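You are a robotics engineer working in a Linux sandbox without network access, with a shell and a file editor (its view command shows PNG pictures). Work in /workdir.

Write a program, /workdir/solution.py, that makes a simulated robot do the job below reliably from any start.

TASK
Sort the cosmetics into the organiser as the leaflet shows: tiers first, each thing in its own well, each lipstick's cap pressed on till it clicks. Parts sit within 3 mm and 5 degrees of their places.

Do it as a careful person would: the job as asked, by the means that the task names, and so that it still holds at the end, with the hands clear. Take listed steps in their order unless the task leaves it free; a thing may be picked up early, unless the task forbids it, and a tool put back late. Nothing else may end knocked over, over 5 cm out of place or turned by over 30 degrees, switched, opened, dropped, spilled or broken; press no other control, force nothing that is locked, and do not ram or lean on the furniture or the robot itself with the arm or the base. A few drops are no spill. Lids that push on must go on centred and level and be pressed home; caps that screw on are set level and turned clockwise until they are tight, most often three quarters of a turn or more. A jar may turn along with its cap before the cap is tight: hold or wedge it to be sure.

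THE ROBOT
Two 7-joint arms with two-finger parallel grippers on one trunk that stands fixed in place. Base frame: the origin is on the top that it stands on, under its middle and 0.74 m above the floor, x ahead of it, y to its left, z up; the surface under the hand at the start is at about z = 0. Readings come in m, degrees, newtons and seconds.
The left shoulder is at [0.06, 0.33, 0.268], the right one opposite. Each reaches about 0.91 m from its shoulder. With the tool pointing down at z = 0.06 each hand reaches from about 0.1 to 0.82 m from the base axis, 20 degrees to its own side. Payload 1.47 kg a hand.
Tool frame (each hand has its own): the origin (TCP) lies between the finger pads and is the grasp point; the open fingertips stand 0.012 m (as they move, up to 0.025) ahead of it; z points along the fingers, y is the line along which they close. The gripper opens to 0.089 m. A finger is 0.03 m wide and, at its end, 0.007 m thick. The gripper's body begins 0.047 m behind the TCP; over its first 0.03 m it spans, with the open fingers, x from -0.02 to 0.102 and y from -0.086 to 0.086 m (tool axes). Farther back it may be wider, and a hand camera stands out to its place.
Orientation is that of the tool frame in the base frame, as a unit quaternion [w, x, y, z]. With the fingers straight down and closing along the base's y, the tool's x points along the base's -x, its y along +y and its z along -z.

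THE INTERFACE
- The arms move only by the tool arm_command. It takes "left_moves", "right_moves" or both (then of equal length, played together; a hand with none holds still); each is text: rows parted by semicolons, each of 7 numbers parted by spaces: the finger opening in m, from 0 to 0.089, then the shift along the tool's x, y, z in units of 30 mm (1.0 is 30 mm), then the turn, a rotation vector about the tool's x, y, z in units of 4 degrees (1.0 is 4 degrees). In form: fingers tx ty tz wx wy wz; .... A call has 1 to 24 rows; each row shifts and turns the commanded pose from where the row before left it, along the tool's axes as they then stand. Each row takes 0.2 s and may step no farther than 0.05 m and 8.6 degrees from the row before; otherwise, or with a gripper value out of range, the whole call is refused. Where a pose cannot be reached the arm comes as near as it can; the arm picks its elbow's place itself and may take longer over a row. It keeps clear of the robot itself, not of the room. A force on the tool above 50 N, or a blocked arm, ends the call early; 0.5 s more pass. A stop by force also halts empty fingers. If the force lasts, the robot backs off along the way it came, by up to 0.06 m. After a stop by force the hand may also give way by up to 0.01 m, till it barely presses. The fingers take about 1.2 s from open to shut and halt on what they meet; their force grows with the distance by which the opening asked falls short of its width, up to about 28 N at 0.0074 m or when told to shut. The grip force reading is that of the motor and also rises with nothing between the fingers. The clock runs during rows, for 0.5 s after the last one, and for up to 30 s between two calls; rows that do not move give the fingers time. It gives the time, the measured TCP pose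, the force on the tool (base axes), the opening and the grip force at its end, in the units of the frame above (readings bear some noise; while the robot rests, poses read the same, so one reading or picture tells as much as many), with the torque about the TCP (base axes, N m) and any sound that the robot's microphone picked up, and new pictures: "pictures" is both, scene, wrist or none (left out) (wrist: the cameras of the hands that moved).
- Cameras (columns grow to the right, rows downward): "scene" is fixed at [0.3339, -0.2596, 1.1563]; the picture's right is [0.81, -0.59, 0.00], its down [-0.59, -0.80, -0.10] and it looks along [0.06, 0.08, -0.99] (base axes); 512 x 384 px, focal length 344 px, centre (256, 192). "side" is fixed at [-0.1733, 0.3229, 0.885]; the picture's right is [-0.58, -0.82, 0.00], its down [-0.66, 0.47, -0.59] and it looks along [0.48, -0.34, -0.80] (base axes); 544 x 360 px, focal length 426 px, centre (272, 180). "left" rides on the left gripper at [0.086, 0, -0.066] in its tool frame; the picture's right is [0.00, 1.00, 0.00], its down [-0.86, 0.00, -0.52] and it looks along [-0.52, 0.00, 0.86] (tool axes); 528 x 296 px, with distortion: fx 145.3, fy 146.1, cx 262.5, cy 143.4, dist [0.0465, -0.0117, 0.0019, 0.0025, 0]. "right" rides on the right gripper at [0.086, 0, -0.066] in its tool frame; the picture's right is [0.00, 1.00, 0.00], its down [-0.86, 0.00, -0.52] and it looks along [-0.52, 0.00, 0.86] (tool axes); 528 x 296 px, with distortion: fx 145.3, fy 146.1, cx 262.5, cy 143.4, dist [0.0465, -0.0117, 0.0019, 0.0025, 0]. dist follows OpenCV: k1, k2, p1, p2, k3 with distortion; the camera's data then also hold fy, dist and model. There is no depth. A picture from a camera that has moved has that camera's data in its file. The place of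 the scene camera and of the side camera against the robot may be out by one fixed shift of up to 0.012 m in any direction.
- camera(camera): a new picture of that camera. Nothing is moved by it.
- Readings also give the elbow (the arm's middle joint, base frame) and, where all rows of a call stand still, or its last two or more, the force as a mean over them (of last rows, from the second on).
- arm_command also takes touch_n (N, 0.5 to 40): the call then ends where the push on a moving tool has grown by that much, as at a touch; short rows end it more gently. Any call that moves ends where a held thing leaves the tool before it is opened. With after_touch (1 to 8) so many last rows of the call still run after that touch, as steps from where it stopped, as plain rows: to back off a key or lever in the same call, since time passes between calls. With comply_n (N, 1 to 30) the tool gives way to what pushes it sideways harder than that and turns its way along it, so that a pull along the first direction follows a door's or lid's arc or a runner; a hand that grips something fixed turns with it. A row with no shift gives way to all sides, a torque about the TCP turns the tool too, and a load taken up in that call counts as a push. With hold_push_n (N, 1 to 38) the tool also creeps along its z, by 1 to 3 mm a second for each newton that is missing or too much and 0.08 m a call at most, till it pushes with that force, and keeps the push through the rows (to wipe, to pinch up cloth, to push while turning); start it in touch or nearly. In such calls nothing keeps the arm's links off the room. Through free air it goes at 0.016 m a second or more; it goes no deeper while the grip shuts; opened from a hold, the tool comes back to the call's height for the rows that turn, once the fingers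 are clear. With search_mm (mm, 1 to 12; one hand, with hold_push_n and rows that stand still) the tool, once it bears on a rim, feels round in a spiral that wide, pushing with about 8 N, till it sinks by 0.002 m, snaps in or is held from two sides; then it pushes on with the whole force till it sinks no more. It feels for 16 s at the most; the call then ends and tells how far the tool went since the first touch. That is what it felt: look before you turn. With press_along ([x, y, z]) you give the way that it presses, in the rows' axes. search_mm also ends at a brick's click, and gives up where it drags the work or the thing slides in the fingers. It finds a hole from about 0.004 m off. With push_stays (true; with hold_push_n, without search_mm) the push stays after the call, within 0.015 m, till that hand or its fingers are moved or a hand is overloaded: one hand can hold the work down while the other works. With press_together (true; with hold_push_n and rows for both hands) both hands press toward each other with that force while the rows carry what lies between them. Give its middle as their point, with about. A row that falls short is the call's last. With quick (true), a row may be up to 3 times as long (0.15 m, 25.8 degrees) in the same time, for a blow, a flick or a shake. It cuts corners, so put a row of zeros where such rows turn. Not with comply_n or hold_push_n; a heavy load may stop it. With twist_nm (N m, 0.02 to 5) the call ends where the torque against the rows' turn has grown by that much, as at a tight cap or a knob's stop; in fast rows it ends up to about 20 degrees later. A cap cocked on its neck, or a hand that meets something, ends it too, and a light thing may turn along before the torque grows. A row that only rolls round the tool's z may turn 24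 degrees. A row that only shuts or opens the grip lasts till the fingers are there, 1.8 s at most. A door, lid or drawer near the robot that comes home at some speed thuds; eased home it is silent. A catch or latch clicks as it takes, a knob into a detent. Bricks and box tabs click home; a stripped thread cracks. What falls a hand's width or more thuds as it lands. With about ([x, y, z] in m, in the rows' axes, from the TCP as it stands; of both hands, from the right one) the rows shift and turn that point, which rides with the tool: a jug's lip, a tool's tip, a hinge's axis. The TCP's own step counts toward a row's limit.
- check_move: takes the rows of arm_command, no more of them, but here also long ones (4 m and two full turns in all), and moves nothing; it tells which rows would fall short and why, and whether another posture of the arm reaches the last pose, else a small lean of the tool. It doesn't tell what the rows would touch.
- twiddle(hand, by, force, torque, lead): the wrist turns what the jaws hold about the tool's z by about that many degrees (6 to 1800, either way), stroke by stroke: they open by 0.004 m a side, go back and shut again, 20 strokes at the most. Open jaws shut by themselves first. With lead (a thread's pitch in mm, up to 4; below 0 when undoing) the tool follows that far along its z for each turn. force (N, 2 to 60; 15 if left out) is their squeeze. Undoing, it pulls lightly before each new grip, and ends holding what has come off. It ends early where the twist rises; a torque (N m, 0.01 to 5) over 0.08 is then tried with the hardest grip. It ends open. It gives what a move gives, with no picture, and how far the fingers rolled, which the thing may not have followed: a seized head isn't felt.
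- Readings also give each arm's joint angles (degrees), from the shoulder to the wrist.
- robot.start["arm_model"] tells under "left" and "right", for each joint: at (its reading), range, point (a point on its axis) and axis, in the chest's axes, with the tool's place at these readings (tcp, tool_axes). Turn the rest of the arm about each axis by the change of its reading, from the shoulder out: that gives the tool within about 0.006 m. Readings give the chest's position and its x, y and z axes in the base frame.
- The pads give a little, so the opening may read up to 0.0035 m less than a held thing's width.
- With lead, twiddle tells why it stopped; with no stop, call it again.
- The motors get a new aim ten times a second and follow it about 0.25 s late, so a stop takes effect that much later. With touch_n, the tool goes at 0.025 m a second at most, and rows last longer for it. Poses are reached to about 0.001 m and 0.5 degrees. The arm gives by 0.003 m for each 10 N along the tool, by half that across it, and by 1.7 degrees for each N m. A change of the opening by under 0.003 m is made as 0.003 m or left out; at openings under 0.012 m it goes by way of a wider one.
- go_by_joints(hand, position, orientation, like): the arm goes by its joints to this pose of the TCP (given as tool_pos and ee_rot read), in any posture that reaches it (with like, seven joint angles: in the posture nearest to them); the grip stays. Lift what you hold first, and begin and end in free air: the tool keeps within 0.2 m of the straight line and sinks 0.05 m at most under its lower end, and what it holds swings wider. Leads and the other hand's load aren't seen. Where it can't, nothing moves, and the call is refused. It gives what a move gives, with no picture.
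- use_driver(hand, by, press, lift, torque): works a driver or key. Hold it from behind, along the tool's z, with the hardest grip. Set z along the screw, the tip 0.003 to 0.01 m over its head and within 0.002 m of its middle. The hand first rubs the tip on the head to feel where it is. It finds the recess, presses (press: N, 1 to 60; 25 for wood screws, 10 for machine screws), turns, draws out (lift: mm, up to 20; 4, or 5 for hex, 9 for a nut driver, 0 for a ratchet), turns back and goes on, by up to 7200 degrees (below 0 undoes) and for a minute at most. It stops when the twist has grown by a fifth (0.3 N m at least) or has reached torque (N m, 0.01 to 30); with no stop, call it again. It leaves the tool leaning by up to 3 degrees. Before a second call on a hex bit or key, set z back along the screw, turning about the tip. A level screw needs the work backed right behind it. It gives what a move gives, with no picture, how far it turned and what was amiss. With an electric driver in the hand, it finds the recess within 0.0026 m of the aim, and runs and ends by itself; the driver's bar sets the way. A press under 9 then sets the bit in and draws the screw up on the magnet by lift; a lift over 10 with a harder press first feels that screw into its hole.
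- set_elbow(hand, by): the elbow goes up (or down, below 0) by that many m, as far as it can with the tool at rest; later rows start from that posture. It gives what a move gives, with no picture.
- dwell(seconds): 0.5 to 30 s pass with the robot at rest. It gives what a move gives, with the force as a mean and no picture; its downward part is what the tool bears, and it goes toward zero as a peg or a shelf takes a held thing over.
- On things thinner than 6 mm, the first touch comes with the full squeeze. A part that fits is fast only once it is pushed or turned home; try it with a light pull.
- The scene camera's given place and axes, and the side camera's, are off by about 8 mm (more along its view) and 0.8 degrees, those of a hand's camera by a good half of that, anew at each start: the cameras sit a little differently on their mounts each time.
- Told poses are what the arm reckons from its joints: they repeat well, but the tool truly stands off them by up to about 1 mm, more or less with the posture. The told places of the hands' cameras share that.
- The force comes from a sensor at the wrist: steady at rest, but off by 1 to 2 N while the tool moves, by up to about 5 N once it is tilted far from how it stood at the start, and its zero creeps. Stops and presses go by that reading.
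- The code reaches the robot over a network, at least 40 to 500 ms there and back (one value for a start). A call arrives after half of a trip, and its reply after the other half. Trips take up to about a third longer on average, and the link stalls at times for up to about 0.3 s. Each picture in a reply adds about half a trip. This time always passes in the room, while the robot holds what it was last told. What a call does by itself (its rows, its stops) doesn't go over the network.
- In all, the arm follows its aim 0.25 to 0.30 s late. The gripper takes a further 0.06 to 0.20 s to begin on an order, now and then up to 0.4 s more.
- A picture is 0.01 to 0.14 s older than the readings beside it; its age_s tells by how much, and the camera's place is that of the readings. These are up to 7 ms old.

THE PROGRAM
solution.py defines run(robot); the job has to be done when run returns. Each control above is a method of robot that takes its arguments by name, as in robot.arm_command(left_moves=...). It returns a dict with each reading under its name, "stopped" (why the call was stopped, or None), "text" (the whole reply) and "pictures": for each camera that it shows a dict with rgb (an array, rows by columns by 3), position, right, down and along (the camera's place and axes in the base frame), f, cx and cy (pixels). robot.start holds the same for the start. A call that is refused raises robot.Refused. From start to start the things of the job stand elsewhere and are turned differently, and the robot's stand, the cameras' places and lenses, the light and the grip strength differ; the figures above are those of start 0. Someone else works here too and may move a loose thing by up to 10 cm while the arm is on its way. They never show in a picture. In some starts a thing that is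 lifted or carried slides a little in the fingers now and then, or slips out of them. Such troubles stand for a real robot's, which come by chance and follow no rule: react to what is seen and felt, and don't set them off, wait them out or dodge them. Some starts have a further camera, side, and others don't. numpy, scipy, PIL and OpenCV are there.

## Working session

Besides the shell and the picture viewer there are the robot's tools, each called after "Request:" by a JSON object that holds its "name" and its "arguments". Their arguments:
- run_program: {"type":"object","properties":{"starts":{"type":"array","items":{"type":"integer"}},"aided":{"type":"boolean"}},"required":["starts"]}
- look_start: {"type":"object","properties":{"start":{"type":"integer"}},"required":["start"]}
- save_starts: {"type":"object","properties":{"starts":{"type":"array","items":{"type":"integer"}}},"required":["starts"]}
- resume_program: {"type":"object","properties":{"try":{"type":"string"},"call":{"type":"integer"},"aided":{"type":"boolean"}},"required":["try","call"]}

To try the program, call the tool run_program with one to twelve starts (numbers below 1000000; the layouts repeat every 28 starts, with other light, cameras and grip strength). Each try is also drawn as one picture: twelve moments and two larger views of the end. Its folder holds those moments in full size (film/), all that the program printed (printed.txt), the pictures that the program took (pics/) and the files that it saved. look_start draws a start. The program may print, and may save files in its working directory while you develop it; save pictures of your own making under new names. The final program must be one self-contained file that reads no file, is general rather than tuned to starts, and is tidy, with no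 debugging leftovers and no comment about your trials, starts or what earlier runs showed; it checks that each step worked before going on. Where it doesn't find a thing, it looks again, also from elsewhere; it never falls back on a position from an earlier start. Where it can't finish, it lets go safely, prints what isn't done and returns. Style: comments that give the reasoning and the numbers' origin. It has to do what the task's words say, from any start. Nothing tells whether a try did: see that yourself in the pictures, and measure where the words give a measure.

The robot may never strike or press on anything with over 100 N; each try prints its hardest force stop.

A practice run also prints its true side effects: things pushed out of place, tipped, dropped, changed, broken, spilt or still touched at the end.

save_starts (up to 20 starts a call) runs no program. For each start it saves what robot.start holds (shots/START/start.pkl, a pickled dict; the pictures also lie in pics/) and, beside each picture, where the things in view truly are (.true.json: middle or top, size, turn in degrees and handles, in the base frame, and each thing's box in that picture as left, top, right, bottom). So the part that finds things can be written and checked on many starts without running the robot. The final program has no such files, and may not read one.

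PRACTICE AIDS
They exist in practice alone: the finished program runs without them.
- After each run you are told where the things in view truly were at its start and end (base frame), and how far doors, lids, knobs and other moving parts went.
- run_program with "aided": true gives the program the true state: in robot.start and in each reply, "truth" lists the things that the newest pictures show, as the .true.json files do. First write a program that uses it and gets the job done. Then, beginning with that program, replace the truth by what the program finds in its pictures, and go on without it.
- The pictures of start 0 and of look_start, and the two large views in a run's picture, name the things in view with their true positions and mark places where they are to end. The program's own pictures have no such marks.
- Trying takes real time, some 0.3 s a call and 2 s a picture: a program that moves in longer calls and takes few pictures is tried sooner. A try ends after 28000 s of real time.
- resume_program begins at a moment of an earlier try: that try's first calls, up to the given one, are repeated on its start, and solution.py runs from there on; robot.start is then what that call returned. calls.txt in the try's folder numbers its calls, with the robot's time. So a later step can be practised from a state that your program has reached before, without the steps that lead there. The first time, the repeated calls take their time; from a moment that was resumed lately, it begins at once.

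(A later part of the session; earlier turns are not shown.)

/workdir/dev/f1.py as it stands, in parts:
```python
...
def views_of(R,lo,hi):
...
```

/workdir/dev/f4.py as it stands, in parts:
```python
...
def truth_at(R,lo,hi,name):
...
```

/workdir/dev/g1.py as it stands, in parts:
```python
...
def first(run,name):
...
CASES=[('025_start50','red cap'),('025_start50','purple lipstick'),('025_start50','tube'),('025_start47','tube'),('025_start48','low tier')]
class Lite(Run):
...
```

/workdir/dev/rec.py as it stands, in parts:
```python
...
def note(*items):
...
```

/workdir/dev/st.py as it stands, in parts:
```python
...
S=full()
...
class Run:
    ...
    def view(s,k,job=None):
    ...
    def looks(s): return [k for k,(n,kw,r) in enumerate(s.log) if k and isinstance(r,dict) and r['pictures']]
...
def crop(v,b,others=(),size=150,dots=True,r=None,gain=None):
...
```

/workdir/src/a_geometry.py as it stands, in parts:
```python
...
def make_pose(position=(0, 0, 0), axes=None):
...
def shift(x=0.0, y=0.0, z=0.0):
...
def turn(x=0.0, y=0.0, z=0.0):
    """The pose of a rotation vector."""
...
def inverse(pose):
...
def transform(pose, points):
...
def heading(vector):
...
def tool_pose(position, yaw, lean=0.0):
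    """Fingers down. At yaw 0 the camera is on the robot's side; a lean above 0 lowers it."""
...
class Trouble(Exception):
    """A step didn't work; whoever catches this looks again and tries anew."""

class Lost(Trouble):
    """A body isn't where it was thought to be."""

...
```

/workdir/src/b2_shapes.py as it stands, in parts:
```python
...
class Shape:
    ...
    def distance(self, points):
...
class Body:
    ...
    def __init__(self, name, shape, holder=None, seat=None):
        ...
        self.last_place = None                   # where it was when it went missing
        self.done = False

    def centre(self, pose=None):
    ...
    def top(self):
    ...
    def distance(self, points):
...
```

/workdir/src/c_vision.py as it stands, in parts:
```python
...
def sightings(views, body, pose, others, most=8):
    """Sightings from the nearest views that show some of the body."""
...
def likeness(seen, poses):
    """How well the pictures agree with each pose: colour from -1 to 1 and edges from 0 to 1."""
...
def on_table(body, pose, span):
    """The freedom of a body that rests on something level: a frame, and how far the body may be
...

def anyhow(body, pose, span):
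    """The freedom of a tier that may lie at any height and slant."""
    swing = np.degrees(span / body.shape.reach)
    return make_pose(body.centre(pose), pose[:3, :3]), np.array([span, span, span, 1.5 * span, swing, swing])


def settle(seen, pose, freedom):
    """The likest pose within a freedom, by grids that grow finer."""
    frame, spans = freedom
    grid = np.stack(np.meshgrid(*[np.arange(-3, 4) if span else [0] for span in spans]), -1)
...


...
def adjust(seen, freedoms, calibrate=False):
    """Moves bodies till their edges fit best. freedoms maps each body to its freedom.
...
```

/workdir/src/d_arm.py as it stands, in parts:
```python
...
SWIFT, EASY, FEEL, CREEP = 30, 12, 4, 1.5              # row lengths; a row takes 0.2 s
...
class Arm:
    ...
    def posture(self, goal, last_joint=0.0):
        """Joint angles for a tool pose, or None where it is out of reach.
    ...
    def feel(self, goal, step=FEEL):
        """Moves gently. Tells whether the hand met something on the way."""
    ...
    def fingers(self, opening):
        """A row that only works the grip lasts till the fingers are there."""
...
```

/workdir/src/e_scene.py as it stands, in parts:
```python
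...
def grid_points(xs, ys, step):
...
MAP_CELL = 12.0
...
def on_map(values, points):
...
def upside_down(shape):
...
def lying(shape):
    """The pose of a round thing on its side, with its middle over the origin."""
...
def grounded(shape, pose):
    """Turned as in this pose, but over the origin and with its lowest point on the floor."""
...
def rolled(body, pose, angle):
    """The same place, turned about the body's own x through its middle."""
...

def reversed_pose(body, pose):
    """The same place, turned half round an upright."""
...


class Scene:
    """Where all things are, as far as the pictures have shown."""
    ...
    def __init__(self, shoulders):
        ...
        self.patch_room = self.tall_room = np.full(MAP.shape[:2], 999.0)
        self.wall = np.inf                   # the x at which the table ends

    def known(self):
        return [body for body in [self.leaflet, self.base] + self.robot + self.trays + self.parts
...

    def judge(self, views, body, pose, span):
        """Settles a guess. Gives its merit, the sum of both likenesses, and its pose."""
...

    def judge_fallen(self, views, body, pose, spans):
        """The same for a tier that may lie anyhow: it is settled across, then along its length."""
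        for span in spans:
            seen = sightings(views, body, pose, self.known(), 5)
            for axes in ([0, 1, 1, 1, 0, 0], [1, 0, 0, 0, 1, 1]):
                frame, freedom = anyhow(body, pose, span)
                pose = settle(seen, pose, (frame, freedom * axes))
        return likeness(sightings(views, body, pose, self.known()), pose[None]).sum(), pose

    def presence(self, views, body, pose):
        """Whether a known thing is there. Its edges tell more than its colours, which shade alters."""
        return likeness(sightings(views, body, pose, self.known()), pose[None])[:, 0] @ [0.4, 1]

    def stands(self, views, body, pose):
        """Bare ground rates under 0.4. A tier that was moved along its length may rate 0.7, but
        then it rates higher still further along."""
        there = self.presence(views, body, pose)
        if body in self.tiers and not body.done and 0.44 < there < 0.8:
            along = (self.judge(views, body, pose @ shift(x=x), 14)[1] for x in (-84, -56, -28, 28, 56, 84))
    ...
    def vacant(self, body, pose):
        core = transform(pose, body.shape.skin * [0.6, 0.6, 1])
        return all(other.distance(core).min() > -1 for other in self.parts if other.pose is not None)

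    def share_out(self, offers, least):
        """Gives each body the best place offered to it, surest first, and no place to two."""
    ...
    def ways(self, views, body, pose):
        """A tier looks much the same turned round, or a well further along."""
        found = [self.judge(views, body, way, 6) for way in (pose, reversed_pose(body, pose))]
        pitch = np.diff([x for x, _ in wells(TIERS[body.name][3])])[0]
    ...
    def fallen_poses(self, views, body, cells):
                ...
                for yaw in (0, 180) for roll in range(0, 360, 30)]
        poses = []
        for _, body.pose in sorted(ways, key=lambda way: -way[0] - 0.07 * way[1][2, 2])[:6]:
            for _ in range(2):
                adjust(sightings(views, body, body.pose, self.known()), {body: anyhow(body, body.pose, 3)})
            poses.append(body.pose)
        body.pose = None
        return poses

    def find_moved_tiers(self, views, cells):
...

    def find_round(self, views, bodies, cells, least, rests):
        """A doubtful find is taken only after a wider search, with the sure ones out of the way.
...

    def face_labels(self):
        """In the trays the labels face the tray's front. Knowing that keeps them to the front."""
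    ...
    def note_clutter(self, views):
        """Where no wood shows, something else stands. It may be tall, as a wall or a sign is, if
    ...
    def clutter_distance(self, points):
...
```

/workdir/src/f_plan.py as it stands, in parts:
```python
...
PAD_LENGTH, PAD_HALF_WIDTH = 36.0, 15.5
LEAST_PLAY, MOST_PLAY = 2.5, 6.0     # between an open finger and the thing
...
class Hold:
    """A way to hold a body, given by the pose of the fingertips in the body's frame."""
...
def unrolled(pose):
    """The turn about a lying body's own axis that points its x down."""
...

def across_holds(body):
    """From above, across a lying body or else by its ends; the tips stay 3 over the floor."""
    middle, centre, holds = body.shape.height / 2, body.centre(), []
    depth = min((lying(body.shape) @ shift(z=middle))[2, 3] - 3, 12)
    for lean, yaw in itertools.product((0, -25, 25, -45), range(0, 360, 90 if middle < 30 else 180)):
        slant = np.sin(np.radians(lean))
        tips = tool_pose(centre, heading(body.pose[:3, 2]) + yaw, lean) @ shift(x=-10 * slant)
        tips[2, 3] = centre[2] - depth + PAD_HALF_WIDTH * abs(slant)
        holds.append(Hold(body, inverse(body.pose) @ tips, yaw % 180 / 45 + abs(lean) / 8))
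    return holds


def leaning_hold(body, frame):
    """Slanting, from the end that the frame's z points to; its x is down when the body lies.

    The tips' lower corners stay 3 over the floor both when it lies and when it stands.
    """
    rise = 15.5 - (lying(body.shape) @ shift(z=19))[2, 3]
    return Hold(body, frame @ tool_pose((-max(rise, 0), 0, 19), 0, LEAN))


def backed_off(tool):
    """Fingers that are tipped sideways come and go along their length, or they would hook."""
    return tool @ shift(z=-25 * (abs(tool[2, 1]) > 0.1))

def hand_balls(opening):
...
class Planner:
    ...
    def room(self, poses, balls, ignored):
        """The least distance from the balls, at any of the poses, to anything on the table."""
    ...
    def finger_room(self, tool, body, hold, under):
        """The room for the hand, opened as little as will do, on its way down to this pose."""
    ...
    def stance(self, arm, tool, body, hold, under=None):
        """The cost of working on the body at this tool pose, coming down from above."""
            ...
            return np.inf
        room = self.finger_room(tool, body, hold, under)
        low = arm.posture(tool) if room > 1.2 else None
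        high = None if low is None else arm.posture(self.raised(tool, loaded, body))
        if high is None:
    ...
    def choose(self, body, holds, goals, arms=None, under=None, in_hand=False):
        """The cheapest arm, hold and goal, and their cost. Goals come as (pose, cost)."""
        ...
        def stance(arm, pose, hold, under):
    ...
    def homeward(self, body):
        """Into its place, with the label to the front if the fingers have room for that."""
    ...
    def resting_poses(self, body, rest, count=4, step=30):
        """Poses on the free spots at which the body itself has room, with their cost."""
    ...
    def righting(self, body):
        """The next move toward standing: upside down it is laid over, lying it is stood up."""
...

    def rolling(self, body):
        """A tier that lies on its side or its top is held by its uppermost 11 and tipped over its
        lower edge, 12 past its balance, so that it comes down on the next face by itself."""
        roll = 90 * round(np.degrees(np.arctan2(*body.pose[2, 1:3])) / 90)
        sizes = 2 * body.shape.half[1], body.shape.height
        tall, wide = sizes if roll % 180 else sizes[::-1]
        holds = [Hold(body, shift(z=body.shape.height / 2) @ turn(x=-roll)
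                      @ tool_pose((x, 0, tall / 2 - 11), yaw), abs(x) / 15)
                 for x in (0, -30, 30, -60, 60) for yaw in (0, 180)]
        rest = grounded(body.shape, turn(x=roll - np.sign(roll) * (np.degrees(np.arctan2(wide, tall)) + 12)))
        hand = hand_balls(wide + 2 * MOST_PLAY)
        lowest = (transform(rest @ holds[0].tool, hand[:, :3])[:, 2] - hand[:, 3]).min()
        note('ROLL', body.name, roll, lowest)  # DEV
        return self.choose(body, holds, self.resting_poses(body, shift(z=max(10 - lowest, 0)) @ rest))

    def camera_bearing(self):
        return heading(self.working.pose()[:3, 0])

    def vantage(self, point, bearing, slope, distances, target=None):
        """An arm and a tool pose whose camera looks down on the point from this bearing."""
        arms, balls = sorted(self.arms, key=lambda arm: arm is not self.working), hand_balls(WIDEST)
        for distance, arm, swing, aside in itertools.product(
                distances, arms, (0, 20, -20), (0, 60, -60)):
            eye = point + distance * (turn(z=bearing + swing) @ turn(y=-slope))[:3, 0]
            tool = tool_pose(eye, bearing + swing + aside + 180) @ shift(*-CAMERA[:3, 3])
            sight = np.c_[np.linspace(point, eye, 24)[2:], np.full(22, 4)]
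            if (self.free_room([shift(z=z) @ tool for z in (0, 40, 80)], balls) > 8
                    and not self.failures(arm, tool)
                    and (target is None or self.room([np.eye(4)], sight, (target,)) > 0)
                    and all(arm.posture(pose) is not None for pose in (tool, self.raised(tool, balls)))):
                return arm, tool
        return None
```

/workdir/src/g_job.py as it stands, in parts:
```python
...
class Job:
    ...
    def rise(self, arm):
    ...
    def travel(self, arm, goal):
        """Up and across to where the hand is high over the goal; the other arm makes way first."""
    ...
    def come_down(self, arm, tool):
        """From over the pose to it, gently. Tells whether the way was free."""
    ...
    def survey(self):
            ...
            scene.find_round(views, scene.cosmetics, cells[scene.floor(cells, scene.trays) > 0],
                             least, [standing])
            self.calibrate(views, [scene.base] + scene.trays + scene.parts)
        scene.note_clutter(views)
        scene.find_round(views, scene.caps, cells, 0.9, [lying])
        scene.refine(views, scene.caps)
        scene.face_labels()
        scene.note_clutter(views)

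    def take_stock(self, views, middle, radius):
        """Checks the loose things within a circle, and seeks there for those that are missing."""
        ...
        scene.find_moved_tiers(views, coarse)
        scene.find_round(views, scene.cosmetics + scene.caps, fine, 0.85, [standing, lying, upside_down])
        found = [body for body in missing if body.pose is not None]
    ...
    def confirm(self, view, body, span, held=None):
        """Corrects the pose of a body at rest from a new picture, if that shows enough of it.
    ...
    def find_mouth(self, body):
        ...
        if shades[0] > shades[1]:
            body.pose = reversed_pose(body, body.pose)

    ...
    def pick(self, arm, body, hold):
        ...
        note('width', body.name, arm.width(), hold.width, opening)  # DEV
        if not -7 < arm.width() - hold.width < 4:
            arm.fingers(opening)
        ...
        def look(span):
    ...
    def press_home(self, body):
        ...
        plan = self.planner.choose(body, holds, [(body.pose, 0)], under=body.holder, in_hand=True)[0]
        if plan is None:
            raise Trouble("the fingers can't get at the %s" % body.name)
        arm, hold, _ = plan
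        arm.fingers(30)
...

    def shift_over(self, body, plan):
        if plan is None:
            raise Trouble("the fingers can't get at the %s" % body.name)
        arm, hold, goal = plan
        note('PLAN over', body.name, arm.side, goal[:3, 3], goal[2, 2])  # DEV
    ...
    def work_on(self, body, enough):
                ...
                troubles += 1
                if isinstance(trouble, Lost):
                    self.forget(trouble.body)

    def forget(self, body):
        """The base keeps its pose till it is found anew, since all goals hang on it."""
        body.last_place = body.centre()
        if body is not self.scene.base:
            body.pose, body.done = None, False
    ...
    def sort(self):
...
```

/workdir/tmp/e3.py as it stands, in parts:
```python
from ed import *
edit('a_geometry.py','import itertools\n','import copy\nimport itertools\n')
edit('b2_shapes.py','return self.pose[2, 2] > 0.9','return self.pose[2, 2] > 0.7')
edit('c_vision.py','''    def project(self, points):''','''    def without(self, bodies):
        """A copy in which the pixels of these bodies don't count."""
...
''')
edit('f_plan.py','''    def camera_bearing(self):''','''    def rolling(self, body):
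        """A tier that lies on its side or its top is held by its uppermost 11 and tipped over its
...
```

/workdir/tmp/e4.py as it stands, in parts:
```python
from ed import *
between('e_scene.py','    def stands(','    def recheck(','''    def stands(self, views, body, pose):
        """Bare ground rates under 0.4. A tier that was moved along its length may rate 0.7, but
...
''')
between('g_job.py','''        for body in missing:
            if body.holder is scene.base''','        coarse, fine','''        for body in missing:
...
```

```bash
cd /workdir/tmp && cat > e5.py <<'E'
from ed import *
edit('b2_shapes.py','''        self.done = False
''','''        self.moved = False                       # whether it has gone missing since it was first seen
        self.done = False
''')
between('c_vision.py','def anyhow(','def settle(','''def anyhow(body, pose, span):
    """The freedom of a body that may lie at any height and slant. The frame's x runs along it."""
    shape, swing = body.shape, np.degrees(span / body.shape.reach)
    frame = make_pose(body.centre(pose), pose[:3, :3]) @ turn(y=-90 * shape.round)
    roll = 1.5 * span * (shape.crimp > 0 or not shape.round)
    return frame, np.array([span, span, span, roll, swing, swing])


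''')
between('e_scene.py','def reversed_pose(','class Scene','')
edit('e_scene.py','for way in (pose, reversed_pose(body, pose))]','for way in (pose, pose @ turn(z=180))]',
'''        self.wall = np.inf                   # the x at which the table ends
''','''        self.wall = np.inf                   # the x at which the table ends
        self.first_views = []
''',
'''        return all(other.distance(core).min() > -1 for other in self.parts if other.pose is not None)
''','''        in_well = body.shape.round and abs(pose[2, 2]) > 0.8
        return all(other.distance(core).min() > -1 for other in self.parts
                   if other.pose is not None and not (in_well and other in self.tiers))
''',
'''        poses = []
        for _, body.pose in sorted(ways, key=lambda way: -way[0] - 0.07 * way[1][2, 2])[:6]:
            for _ in range(2):
                adjust(sightings(views, body, body.pose, self.known()), {body: anyhow(body, body.pose, 3)})
            poses.append(body.pose)
        body.pose = None
        return poses
''','''        ways.sort(key=lambda way: -way[0] - 0.07 * way[1][2, 2])
        return [self.fit_fallen(views, body, pose)[1] for _, pose in ways[:6]]
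''')
between('e_scene.py','    def judge_fallen(','    def presence(','''    def judge_fallen(self, views, body, pose, spans):
        """The same for a body that may lie anyhow: it is settled across, then along its length."""
        for span in spans:
            seen = sightings(views, body, pose, self.known(), 5)
            for axes in ([0, 1, 1, 1, 0, 0], [1, 0, 0, 0, 1, 1]):
                frame, freedom = anyhow(body, pose, span)
                pose = settle(seen, pose, (frame, freedom * axes))
        return self.merit(views, body, pose), pose

    def fit_fallen(self, views, body, pose):
        """And the fine fit of its edges that follows."""
        body.pose = pose
        for _ in range(2):
            adjust(sightings(views, body, body.pose, self.known()), {body: anyhow(body, body.pose, 3)})
        pose, body.pose = body.pose, None
        return self.merit(views, body, pose), pose

''')
between('e_scene.py','    def judge(','    def judge_fallen(','''    def merit(self, views, body, pose):
        return likeness(sightings(views, body, pose, self.known()), pose[None]).sum()

    def judge(self, views, body, pose, span):
        """Settles a guess on its level. Gives its merit and its pose."""
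        for span in (span, 3):
            pose = settle(sightings(views, body, pose, self.known(), 5), pose, on_table(body, pose, span))
        return self.merit(views, body, pose), pose

''')
between('e_scene.py','    def find_round(','    def face_labels(','''    def fallen_guesses(self, views, body, cells, count):
        """Guesses for a round thing that may stand, lie, or lean on something. A fit with five
        freedoms has more to gain than a level one, so it is marked down."""
        def guesses(rests, count):
            return [(self.novelty(body, *guess), guess[1]) for rest in rests
                    for guess in self.guesses(views, body, rest, cells, count, 5)]

        level = guesses([rest(body.shape) for rest in (standing, lying, upside_down)], count)
        slanted = guesses([grounded(body.shape, turn(y=90 - slope) @ turn(z=90))
                           for slope in (-55, -28, 28, 55)], 3)
        starts = sorted(level + slanted, key=lambda guess: -guess[0])[:6]
        fits = [self.fit_fallen(views, body, self.judge_fallen(views, body, pose, (12, 5))[1])
                for merit, pose in starts if merit > 0.3]
        return level + [(self.novelty(body, merit, pose) - 0.12, pose) for merit, pose in fits]

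    def novelty(self, body, merit, pose):
        """Someone else's thing may look like a lost one, but then it did in the first pictures too."""
        if body.moved and self.clutter_distance(body.centre(pose)[None]) < 20:
            then = likeness(sightings(self.first_views, body, pose, []), pose[None]).sum()
            return merit - max(then - 0.3, 0)
        return merit

    def find_round(self, views, bodies, cells, least, rest=None):
        """A doubtful find is taken only after a wider search, with the sure ones out of the way.

        That search skips other people's sheets, where a like colour would draw all the guesses.
        """
        clear = cells[on_map(self.patch_room, cells) > MAP_CELL]
        for places, count, margin in ((cells, 4, 0.25), (clear, 14, 0)):
            offers = []
            for body in bodies:
                if body.pose is None:
                    found = (self.guesses(views, body, rest(body.shape), places, count, 5) if rest
                             else self.fallen_guesses(views, body, places, count))
                    offers += [(merit, body, pose) for merit, pose in found]
            self.share_out(offers, least + margin)

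''')
between('f_plan.py','def across_holds(','def leaning_hold(','''def across_holds(body):
    """Across a lying body, or else by its ends; the tips stay 3 over the floor if it lies level."""
    height, holds = body.shape.height, []
    level = lying(body.shape) @ unrolled(lying(body.shape)) @ inverse(unrolled(body.pose))
    places = [(height / 2, 0), (height / 2, 90)] if height < 60 else [(height / 2, 0), (height / 4, 0)]
    for (z, yaw), back, lean in itertools.product(places, (0, 180), (0, -25, 25, -45)):
        x, y, z = transform(level, np.array([0, 0, z]))
        slant = np.sin(np.radians(lean))
        tips = tool_pose((x, y, 0), yaw + back, lean) @ shift(x=-10 * slant)
        tips[2, 3] = max(z - 12, 3) + PAD_HALF_WIDTH * abs(slant)
        holds.append(Hold(body, inverse(level) @ tips, yaw / 45 + abs(x) / 12 + abs(lean) / 8))
    return holds


def rolling_holds(body):
    """By the uppermost 11 of a tier on its side or its top, and by how much it is rolled."""
    roll = 90 * round(np.degrees(np.arctan2(*body.pose[2, 1:3])) / 90)
    tall = 2 * body.shape.half[1] if roll % 180 else body.shape.height
    middle = shift(z=body.shape.height / 2) @ turn(x=-roll)
    return [Hold(body, middle @ tool_pose((x, 0, tall / 2 - 11), yaw), abs(x) / 15)
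            for x in (0, -30, 30, -60, 60) for yaw in (0, 180)], roll


''')
between('f_plan.py','    def rolling(','    def camera_bearing(','''    def rolling(self, body):
        """A tier is tipped over its lower edge, 12 past its balance, and then comes down on the
        next face by itself."""
        holds, roll = rolling_holds(body)
        wide, tall = np.ptp(transform(turn(x=roll), body.shape.hull), axis=0)[1:]
        rest = grounded(body.shape, turn(x=roll - np.sign(roll) * (np.degrees(np.arctan2(wide, tall)) + 12)))
        hand = hand_balls(wide + 2 * MOST_PLAY)
        lowest = (transform(rest @ holds[0].tool, hand[:, :3])[:, 2] - hand[:, 3]).min()
        return self.choose(body, holds, self.resting_poses(body, shift(z=max(10 - lowest, 0)) @ rest))

    def drawing(self, body):
        """Where a finger has no room beside a fallen thing, the shut fingertips draw it clear by
        its top. Gives the arm, the tool's pose on it, the tool's stroke and the thing's own.

        A round thing rolls under the tips, half as far as they go, and must stay under them.
        """
        shape = body.shape
        if shape.round and abs(body.pose[2, 2]) > 0.3:
            return None
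        holds = across_holds(body) if shape.round else rolling_holds(body)[0]

        def best_room(pose):
            return min(max(self.finger_room(pose @ hold.tool, body, hold, None) for hold in holds), 6)

        skin = transform(body.pose, shape.skin)
        spot = transform(body.pose, np.array([0, 0, shape.height * (0.35 if shape.round else 0.5)]))
        spot[2] = skin[np.linalg.norm((skin - spot)[:, :2], axis=1) < 16, 2].max()
        flanks = np.c_[skin, 0 * skin[:, 0]][skin[:, 2] > skin[:, 2].min() + 5]
        along = heading(body.pose[:3, 2 if shape.round else 0])
        best, most = None, best_room(body.pose) + 3
        for bearing, far in itertools.product((along + 90, along - 90), (7, 13, 19)):
            way = turn(z=bearing)[:3, 0]
            stroke, gain = shift(*way * far * (1 + shape.round)), best_room(shift(*way * far) @ body.pose)
            if gain > most and self.room([shift(*way * 4), stroke], flanks, (body,)) > 1:
                for arm, yaw in itertools.product(self.arms, (bearing, bearing + 180)):
                    tips = tool_pose(spot + way * (13 - far) * shape.round, yaw)
                    hold = Hold(body, inverse(body.pose) @ tips @ shift(z=-3))
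                    tools = [move @ tips @ shift(z=-fingertip(0)) for move in (np.eye(4), stroke)]
                    if (gain > most and self.room(tools, hand_balls(0), (body,)) > 1
                            and all(self.stance(arm, tool, body, hold) < 30 for tool in tools)):
                        best, most = (arm, tools[0], stroke, shift(*way * far)), gain
        return best

''')
edit('f_plan.py','''        room = self.finger_room(tool, body, hold, under)
        low = arm.posture(tool) if room > 1.2 else None
''','''        room, closed = self.finger_room(tool, body, hold, under), finger_balls(hold.width)
        # Nothing else, such as a tray's rim, may come between the fingers as they close.
        if (room < 1.2 or self.room([shift(z=1.5) @ tool], closed, (body, under)) < 0
                or (transform(tool, closed[:, :3])[:, 2] - closed[:, 3]).min() < 0):
            return np.inf
        low = arm.posture(tool)
''')
edit('g_job.py','''                             least, [standing])''','''                             least, standing)''',
'0.9, [lying])','0.9, lying)',
''', 0.85, [standing, lying, upside_down])''',', 0.85)',
'''        scene.face_labels()
        scene.note_clutter(views)
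''','''        scene.face_labels()
        scene.note_clutter(views)
        scene.first_views = views
''',
'body.pose = reversed_pose(body, body.pose)','body.pose = body.pose @ upside_down(body.shape)',
'hold.width < 4:','hold.width < 2.5:',
'''        body.last_place = body.centre()
''','''        body.last_place, body.moved = body.centre(), True
''',
'''    def shift_over(self, body, plan):
        if plan is None:
            raise Trouble("the fingers can't get at the %s" % body.name)
''','''    def draw_clear(self, body):
        plan = self.planner.drawing(body)
        if plan is None:
            raise Blocked("the fingers can't get at the %s" % body.name)
        arm, tool, stroke, move = plan
        note('PLAN draw', body.name, arm.side, tool[:3, 3], stroke[:3, 3])  # DEV
        grip = inverse(body.pose) @ tool
        arm.fingers(30)
        self.travel(arm, tool)
        self.confirm(arm.look(), body, 7)
        arm.fingers(0)
        if not self.come_down(arm, shift(z=8) @ body.pose @ grip):
            raise Lost("the hand met something over the %s" % body.name, body)
        if arm.feel(shift(z=-8) @ body.pose @ grip, CREEP):
            note('touch', (arm.pose() - body.pose @ grip)[:3, 3])  # DEV
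            arm.move(stroke @ arm.pose(), CREEP, hold_push_n=7)
        self.rise(arm)
        arm.fingers(WIDEST)
        body.pose, body.doubt = move @ body.pose, 4.0
        self.confirm(arm.look(), body, np.linalg.norm(move[:3, 3]) + 2)

    def shift_over(self, body, plan):
        if plan is None:
            self.draw_clear(body)
            return
''',
'''                if isinstance(trouble, Lost):
''','''                if isinstance(trouble, Blocked):
                    return
                if isinstance(trouble, Lost):
''',
'''        if plan is None:
            raise Trouble("the fingers can't get at the %s" % body.name)
        arm, hold, _ = plan''','''        if plan is None:
            raise Blocked("the fingers can't get at the %s" % body.name)
        arm, hold, _ = plan''')
edit('a_geometry.py','''class Lost(Trouble):''','''class Blocked(Trouble):
    """A body can't be got at as things stand; that may change as others are put away."""


class Lost(Trouble):''')
E
python3 e5.py && cd ../dev && cat > g2.py <<'E'
from g1 import *
for run,name in CASES:
    job=Lite(run).job(first(run,name));sc=job.scene;b=sc.by[name];P=job.planner
    for i in range(3):
        t=time.time();plan=P.righting(b) if b.shape.round else P.homeward(b)
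        if plan[0]: print(name,'hold found',round(plan[1],1),plan[0][2][2,2].round(1));break
        d=P.drawing(b);print(name,d and (d[0].side,d[2][:3,3].round(0)),round(time.time()-t,1))
        if not d: break
        b.pose=d[3]@b.pose
job=Lite('025_start50').job(778);b=job.scene.by['blusher'];plan=job.planner.righting(b);print('blusher',plan[0] and ((b.pose@plan[0][1].tool)[:3,2:].T,plan[0][1].span),job.planner.drawing(b))
E
OMP_NUM_THREADS=1 python3 g2.py 2>&1 | cut -c1-150
cat > g3.py <<'E'
from f4 import *
ims=[];RR={}
for run,lo,hi,name,tn,mid in [('025_start47',926,945,'mascara','mascara',(453,266)),('025_start47',1072,1091,'tube','tube',(387,41)),('025_start47',1408,1430,'cologne','cologne',(268,245)),('025_start47',1560,1620,'cologne','cologne',(250,480)),('025_start50',680,700,'tube','tube',(560,117)),('025_start50',759,778,'blusher','blusher',(553,-184))]:
    R=RR.get(run) or RR.setdefault(run,Run(run));views,job=views_of(R,lo,hi);sc=job.scene;b=sc.by[name];b.pose=None;b.moved=True;views=views[:6]
    j0=R.job(90);sc.first_views=[R.view(k,job)[0] for k in R.looks()[:20]];j0.scene.note_clutter(sc.first_views);sc.clutter,sc.patch_room=j0.scene.clutter,j0.scene.patch_room
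    cells=S.grid_points(*sc.REACHED,5.0);cells=cells[np.linalg.norm(cells[:,:2]-mid,axis=1)<180]
    t=time.time();g=sorted(sc.fallen_guesses(views,b,cells,4),key=lambda g:-g[0]);T=truth_at(R,lo,hi,tn)
    print(name,'%.0fs'%(time.time()-t),T and (T['centre'],T['tilt']),['%.2f %s %.0f'%(m,b.centre(p).round(0),np.degrees(np.arccos(p[2,2]))) for m,p in g[:3]],flush=True)
    b.pose=g[0][1];ims+=[crop(v,b,sc.known(),210) for v in sorted(views,key=lambda v:np.linalg.norm(v.eye-b.centre()))[:3]]
montage(ims,'../tmp/a.png',6)
E
OMP_NUM_THREADS=1 python3 g3.py 2>&1 | cut -c1-220
```

```text
/workdir/src/b4_hand.py:11: RuntimeWarning: invalid value encountered in sqrt
  return np.sqrt(55 ** 2 - (opening / 2 - 9) ** 2) - 29.9
red cap ('right', array([  8., -11.,   0.])) 2.8
red cap hold found 9.0 0.0
purple lipstick ('left', array([-14.,   0.,   0.])) 2.8
purple lipstick hold found 11.5 0.0
tube None 2.5
tube ('right', array([-26.,  -0.,  -0.])) 2.5
tube hold found 7.6 1.0
low tier ('right', array([ -0., -13.,  -0.])) 0.5
low tier hold found 2.7 1.0
Traceback (most recent call last):
  File "/workdir/dev/g2.py", line 10, in <module>
    job=Lite('025_start50').job(778);b=job.scene.by['blusher'];plan=job.planner.righting(b);print('blusher',plan[0] and ((b.pose@plan[0][1].tool)[:3,2
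                                                                                                                                                      
  File "/workdir/src/f_plan.py", line 311, in drawing
    and all(self.stance(arm, tool, body, hold) < 30 for tool in tools)):
        ~~~^^^^^^^^^^^^^^^^^^^^^^^^^^^^^^^^^^^^^^^^^^^^^^^^^^^^^^^^^^^
  File "/workdir/src/f_plan.py", line 311, in <genexpr>
    and all(self.stance(arm, tool, body, hold) < 30 for tool in tools)):
            ~~~~~~~~~~~^^^^^^^^^^^^^^^^^^^^^^^
  File "/workdir/src/f_plan.py", line 168, in stance
    room, closed = self.finger_room(tool, body, hold, under), finger_balls(hold.width)
                   ~~~~~~~~~~~~~~~~^^^^^^^^^^^^^^^^^^^^^^^^^
  File "/workdir/src/f_plan.py", line 152, in finger_room
    balls = hand_balls(opening)
  File "/workdir/src/f_plan.py", line 78, in hand_balls
    return np.r_[finger_balls(opening), HOUSING]
                 ~~~~~~~~~~~~^^^^^^^^^
  File "/workdir/src/b4_hand.py", line 27, in finger_balls
    return np.array(balls((y + 3.5, z - 3.5), (y + 3.5, z - 38), 3.6, 15.5)      # the pad's plate
                    ~~~~~^^^^^^^^^^^^^^^^^^^^^^^^^^^^^^^^^^^^^^^^^^^^^^^^^^
  File "/workdir/src/b4_hand.py", line 16, in balls
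    count = int(np.linalg.norm(np.subtract(end, start)) / (1.3 * radius)) + 2
            ~~~^^^^^^^^^^^^^^^^^^^^^^^^^^^^^^^^^^^^^^^^^^^^^^^^^^^^^^^^^^
ValueError: cannot convert float NaN to integer
mascara 9s ([0.39, 0.291, 0.021], 105) ['0.88 [390. 291.  19.] 107', '0.88 [390. 291.  19.] 107', '0.87 [390. 291.  19.] 107']
tube 10s ([0.336, 0.01, 0.061], 94) ['1.19 [336.  10.  61.] 94', '1.07 [336.  10.  60.] 93', '1.07 [336.  10.  60.] 93']
cologne 4s ([0.288, 0.235, 0.03], 64) ['0.63 [288. 235.  29.] 62', '0.53 [269. 245.  16.] 90', '0.52 [276. 239.  24.] 120']
cologne 5s ([0.288, 0.235, 0.03], 64) ['0.58 [247. 487.  15.] 136', '0.57 [250. 475.  12.] 90', '0.56 [269. 479.  13.] 90']
tube 8s ([0.483, 0.024, 0.019], 87) ['1.13 [484.  22.  15.] 94', '1.13 [483.  24.  19.] 86', '1.13 [483.  24.  19.] 86']
blusher 7s ([0.469, -0.059, 0.014], 87) ['1.30 [468. -60.  14.] 87', '1.16 [468. -58.  12.] 89', '1.15 [467. -58.  12.] 90']
```

View /workdir/tmp/a.png

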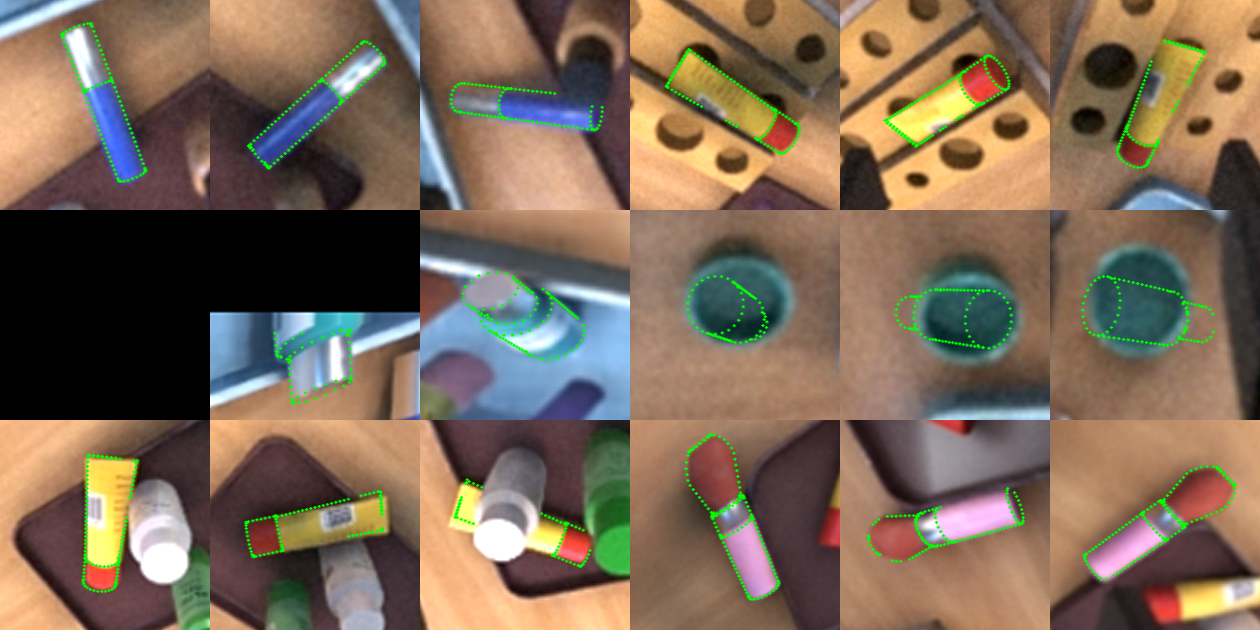

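```bash
cd /workdir; ls; wc -l src/*; cat build.py; cat tmp/ed.py
```

```text
build.py
dev
pics
runs
shots
solution.py
src
src_017
src_021
src_023
start0
tmp
tools_m.py
    94 src/a_geometry.py
    61 src/b1_paints.py
   157 src/b2_shapes.py
    86 src/b3_things.py
    37 src/b4_hand.py
   382 src/c_vision.py
   225 src/d_arm.py
   319 src/e_scene.py
   331 src/f_plan.py
   593 src/g_job.py
  2285 total
import glob,sys
src='\n\n'.join(open(f).read().strip('\n')+'\n' for f in sorted(glob.glob('/workdir/src/*.py')))
if 'final' in sys.argv:
    src=''.join(l for l in src.splitlines(True) if not l.rstrip().endswith('# DEV'))
else:
    src+=open('/workdir/dev/rec.py').read()
    if len(sys.argv)>1: src+=open('/workdir/dev/drop.py').read().replace('@MODE@',sys.argv[1])
compile(src,'solution.py','exec')
open('/workdir/solution.py','w').write(src)
print(len(src.splitlines()),'lines')
def edit(path, *pairs):
    p='/workdir/src/'+path;s=open(p).read()
    for a,b in zip(pairs[::2],pairs[1::2]):
        assert s.count(a)==1,(path,s.count(a),a[:70])
        s=s.replace(a,b)
    open(p,'w').write(s)
def between(path,start,end,new):
    p='/workdir/src/'+path;s=open(p).read()
    assert s.count(start)==1,(path,start)
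    i=s.index(start);j=s.index(end,i+1) if end else len(s)
    open(p,'w').write(s[:i]+new+s[j:])
```

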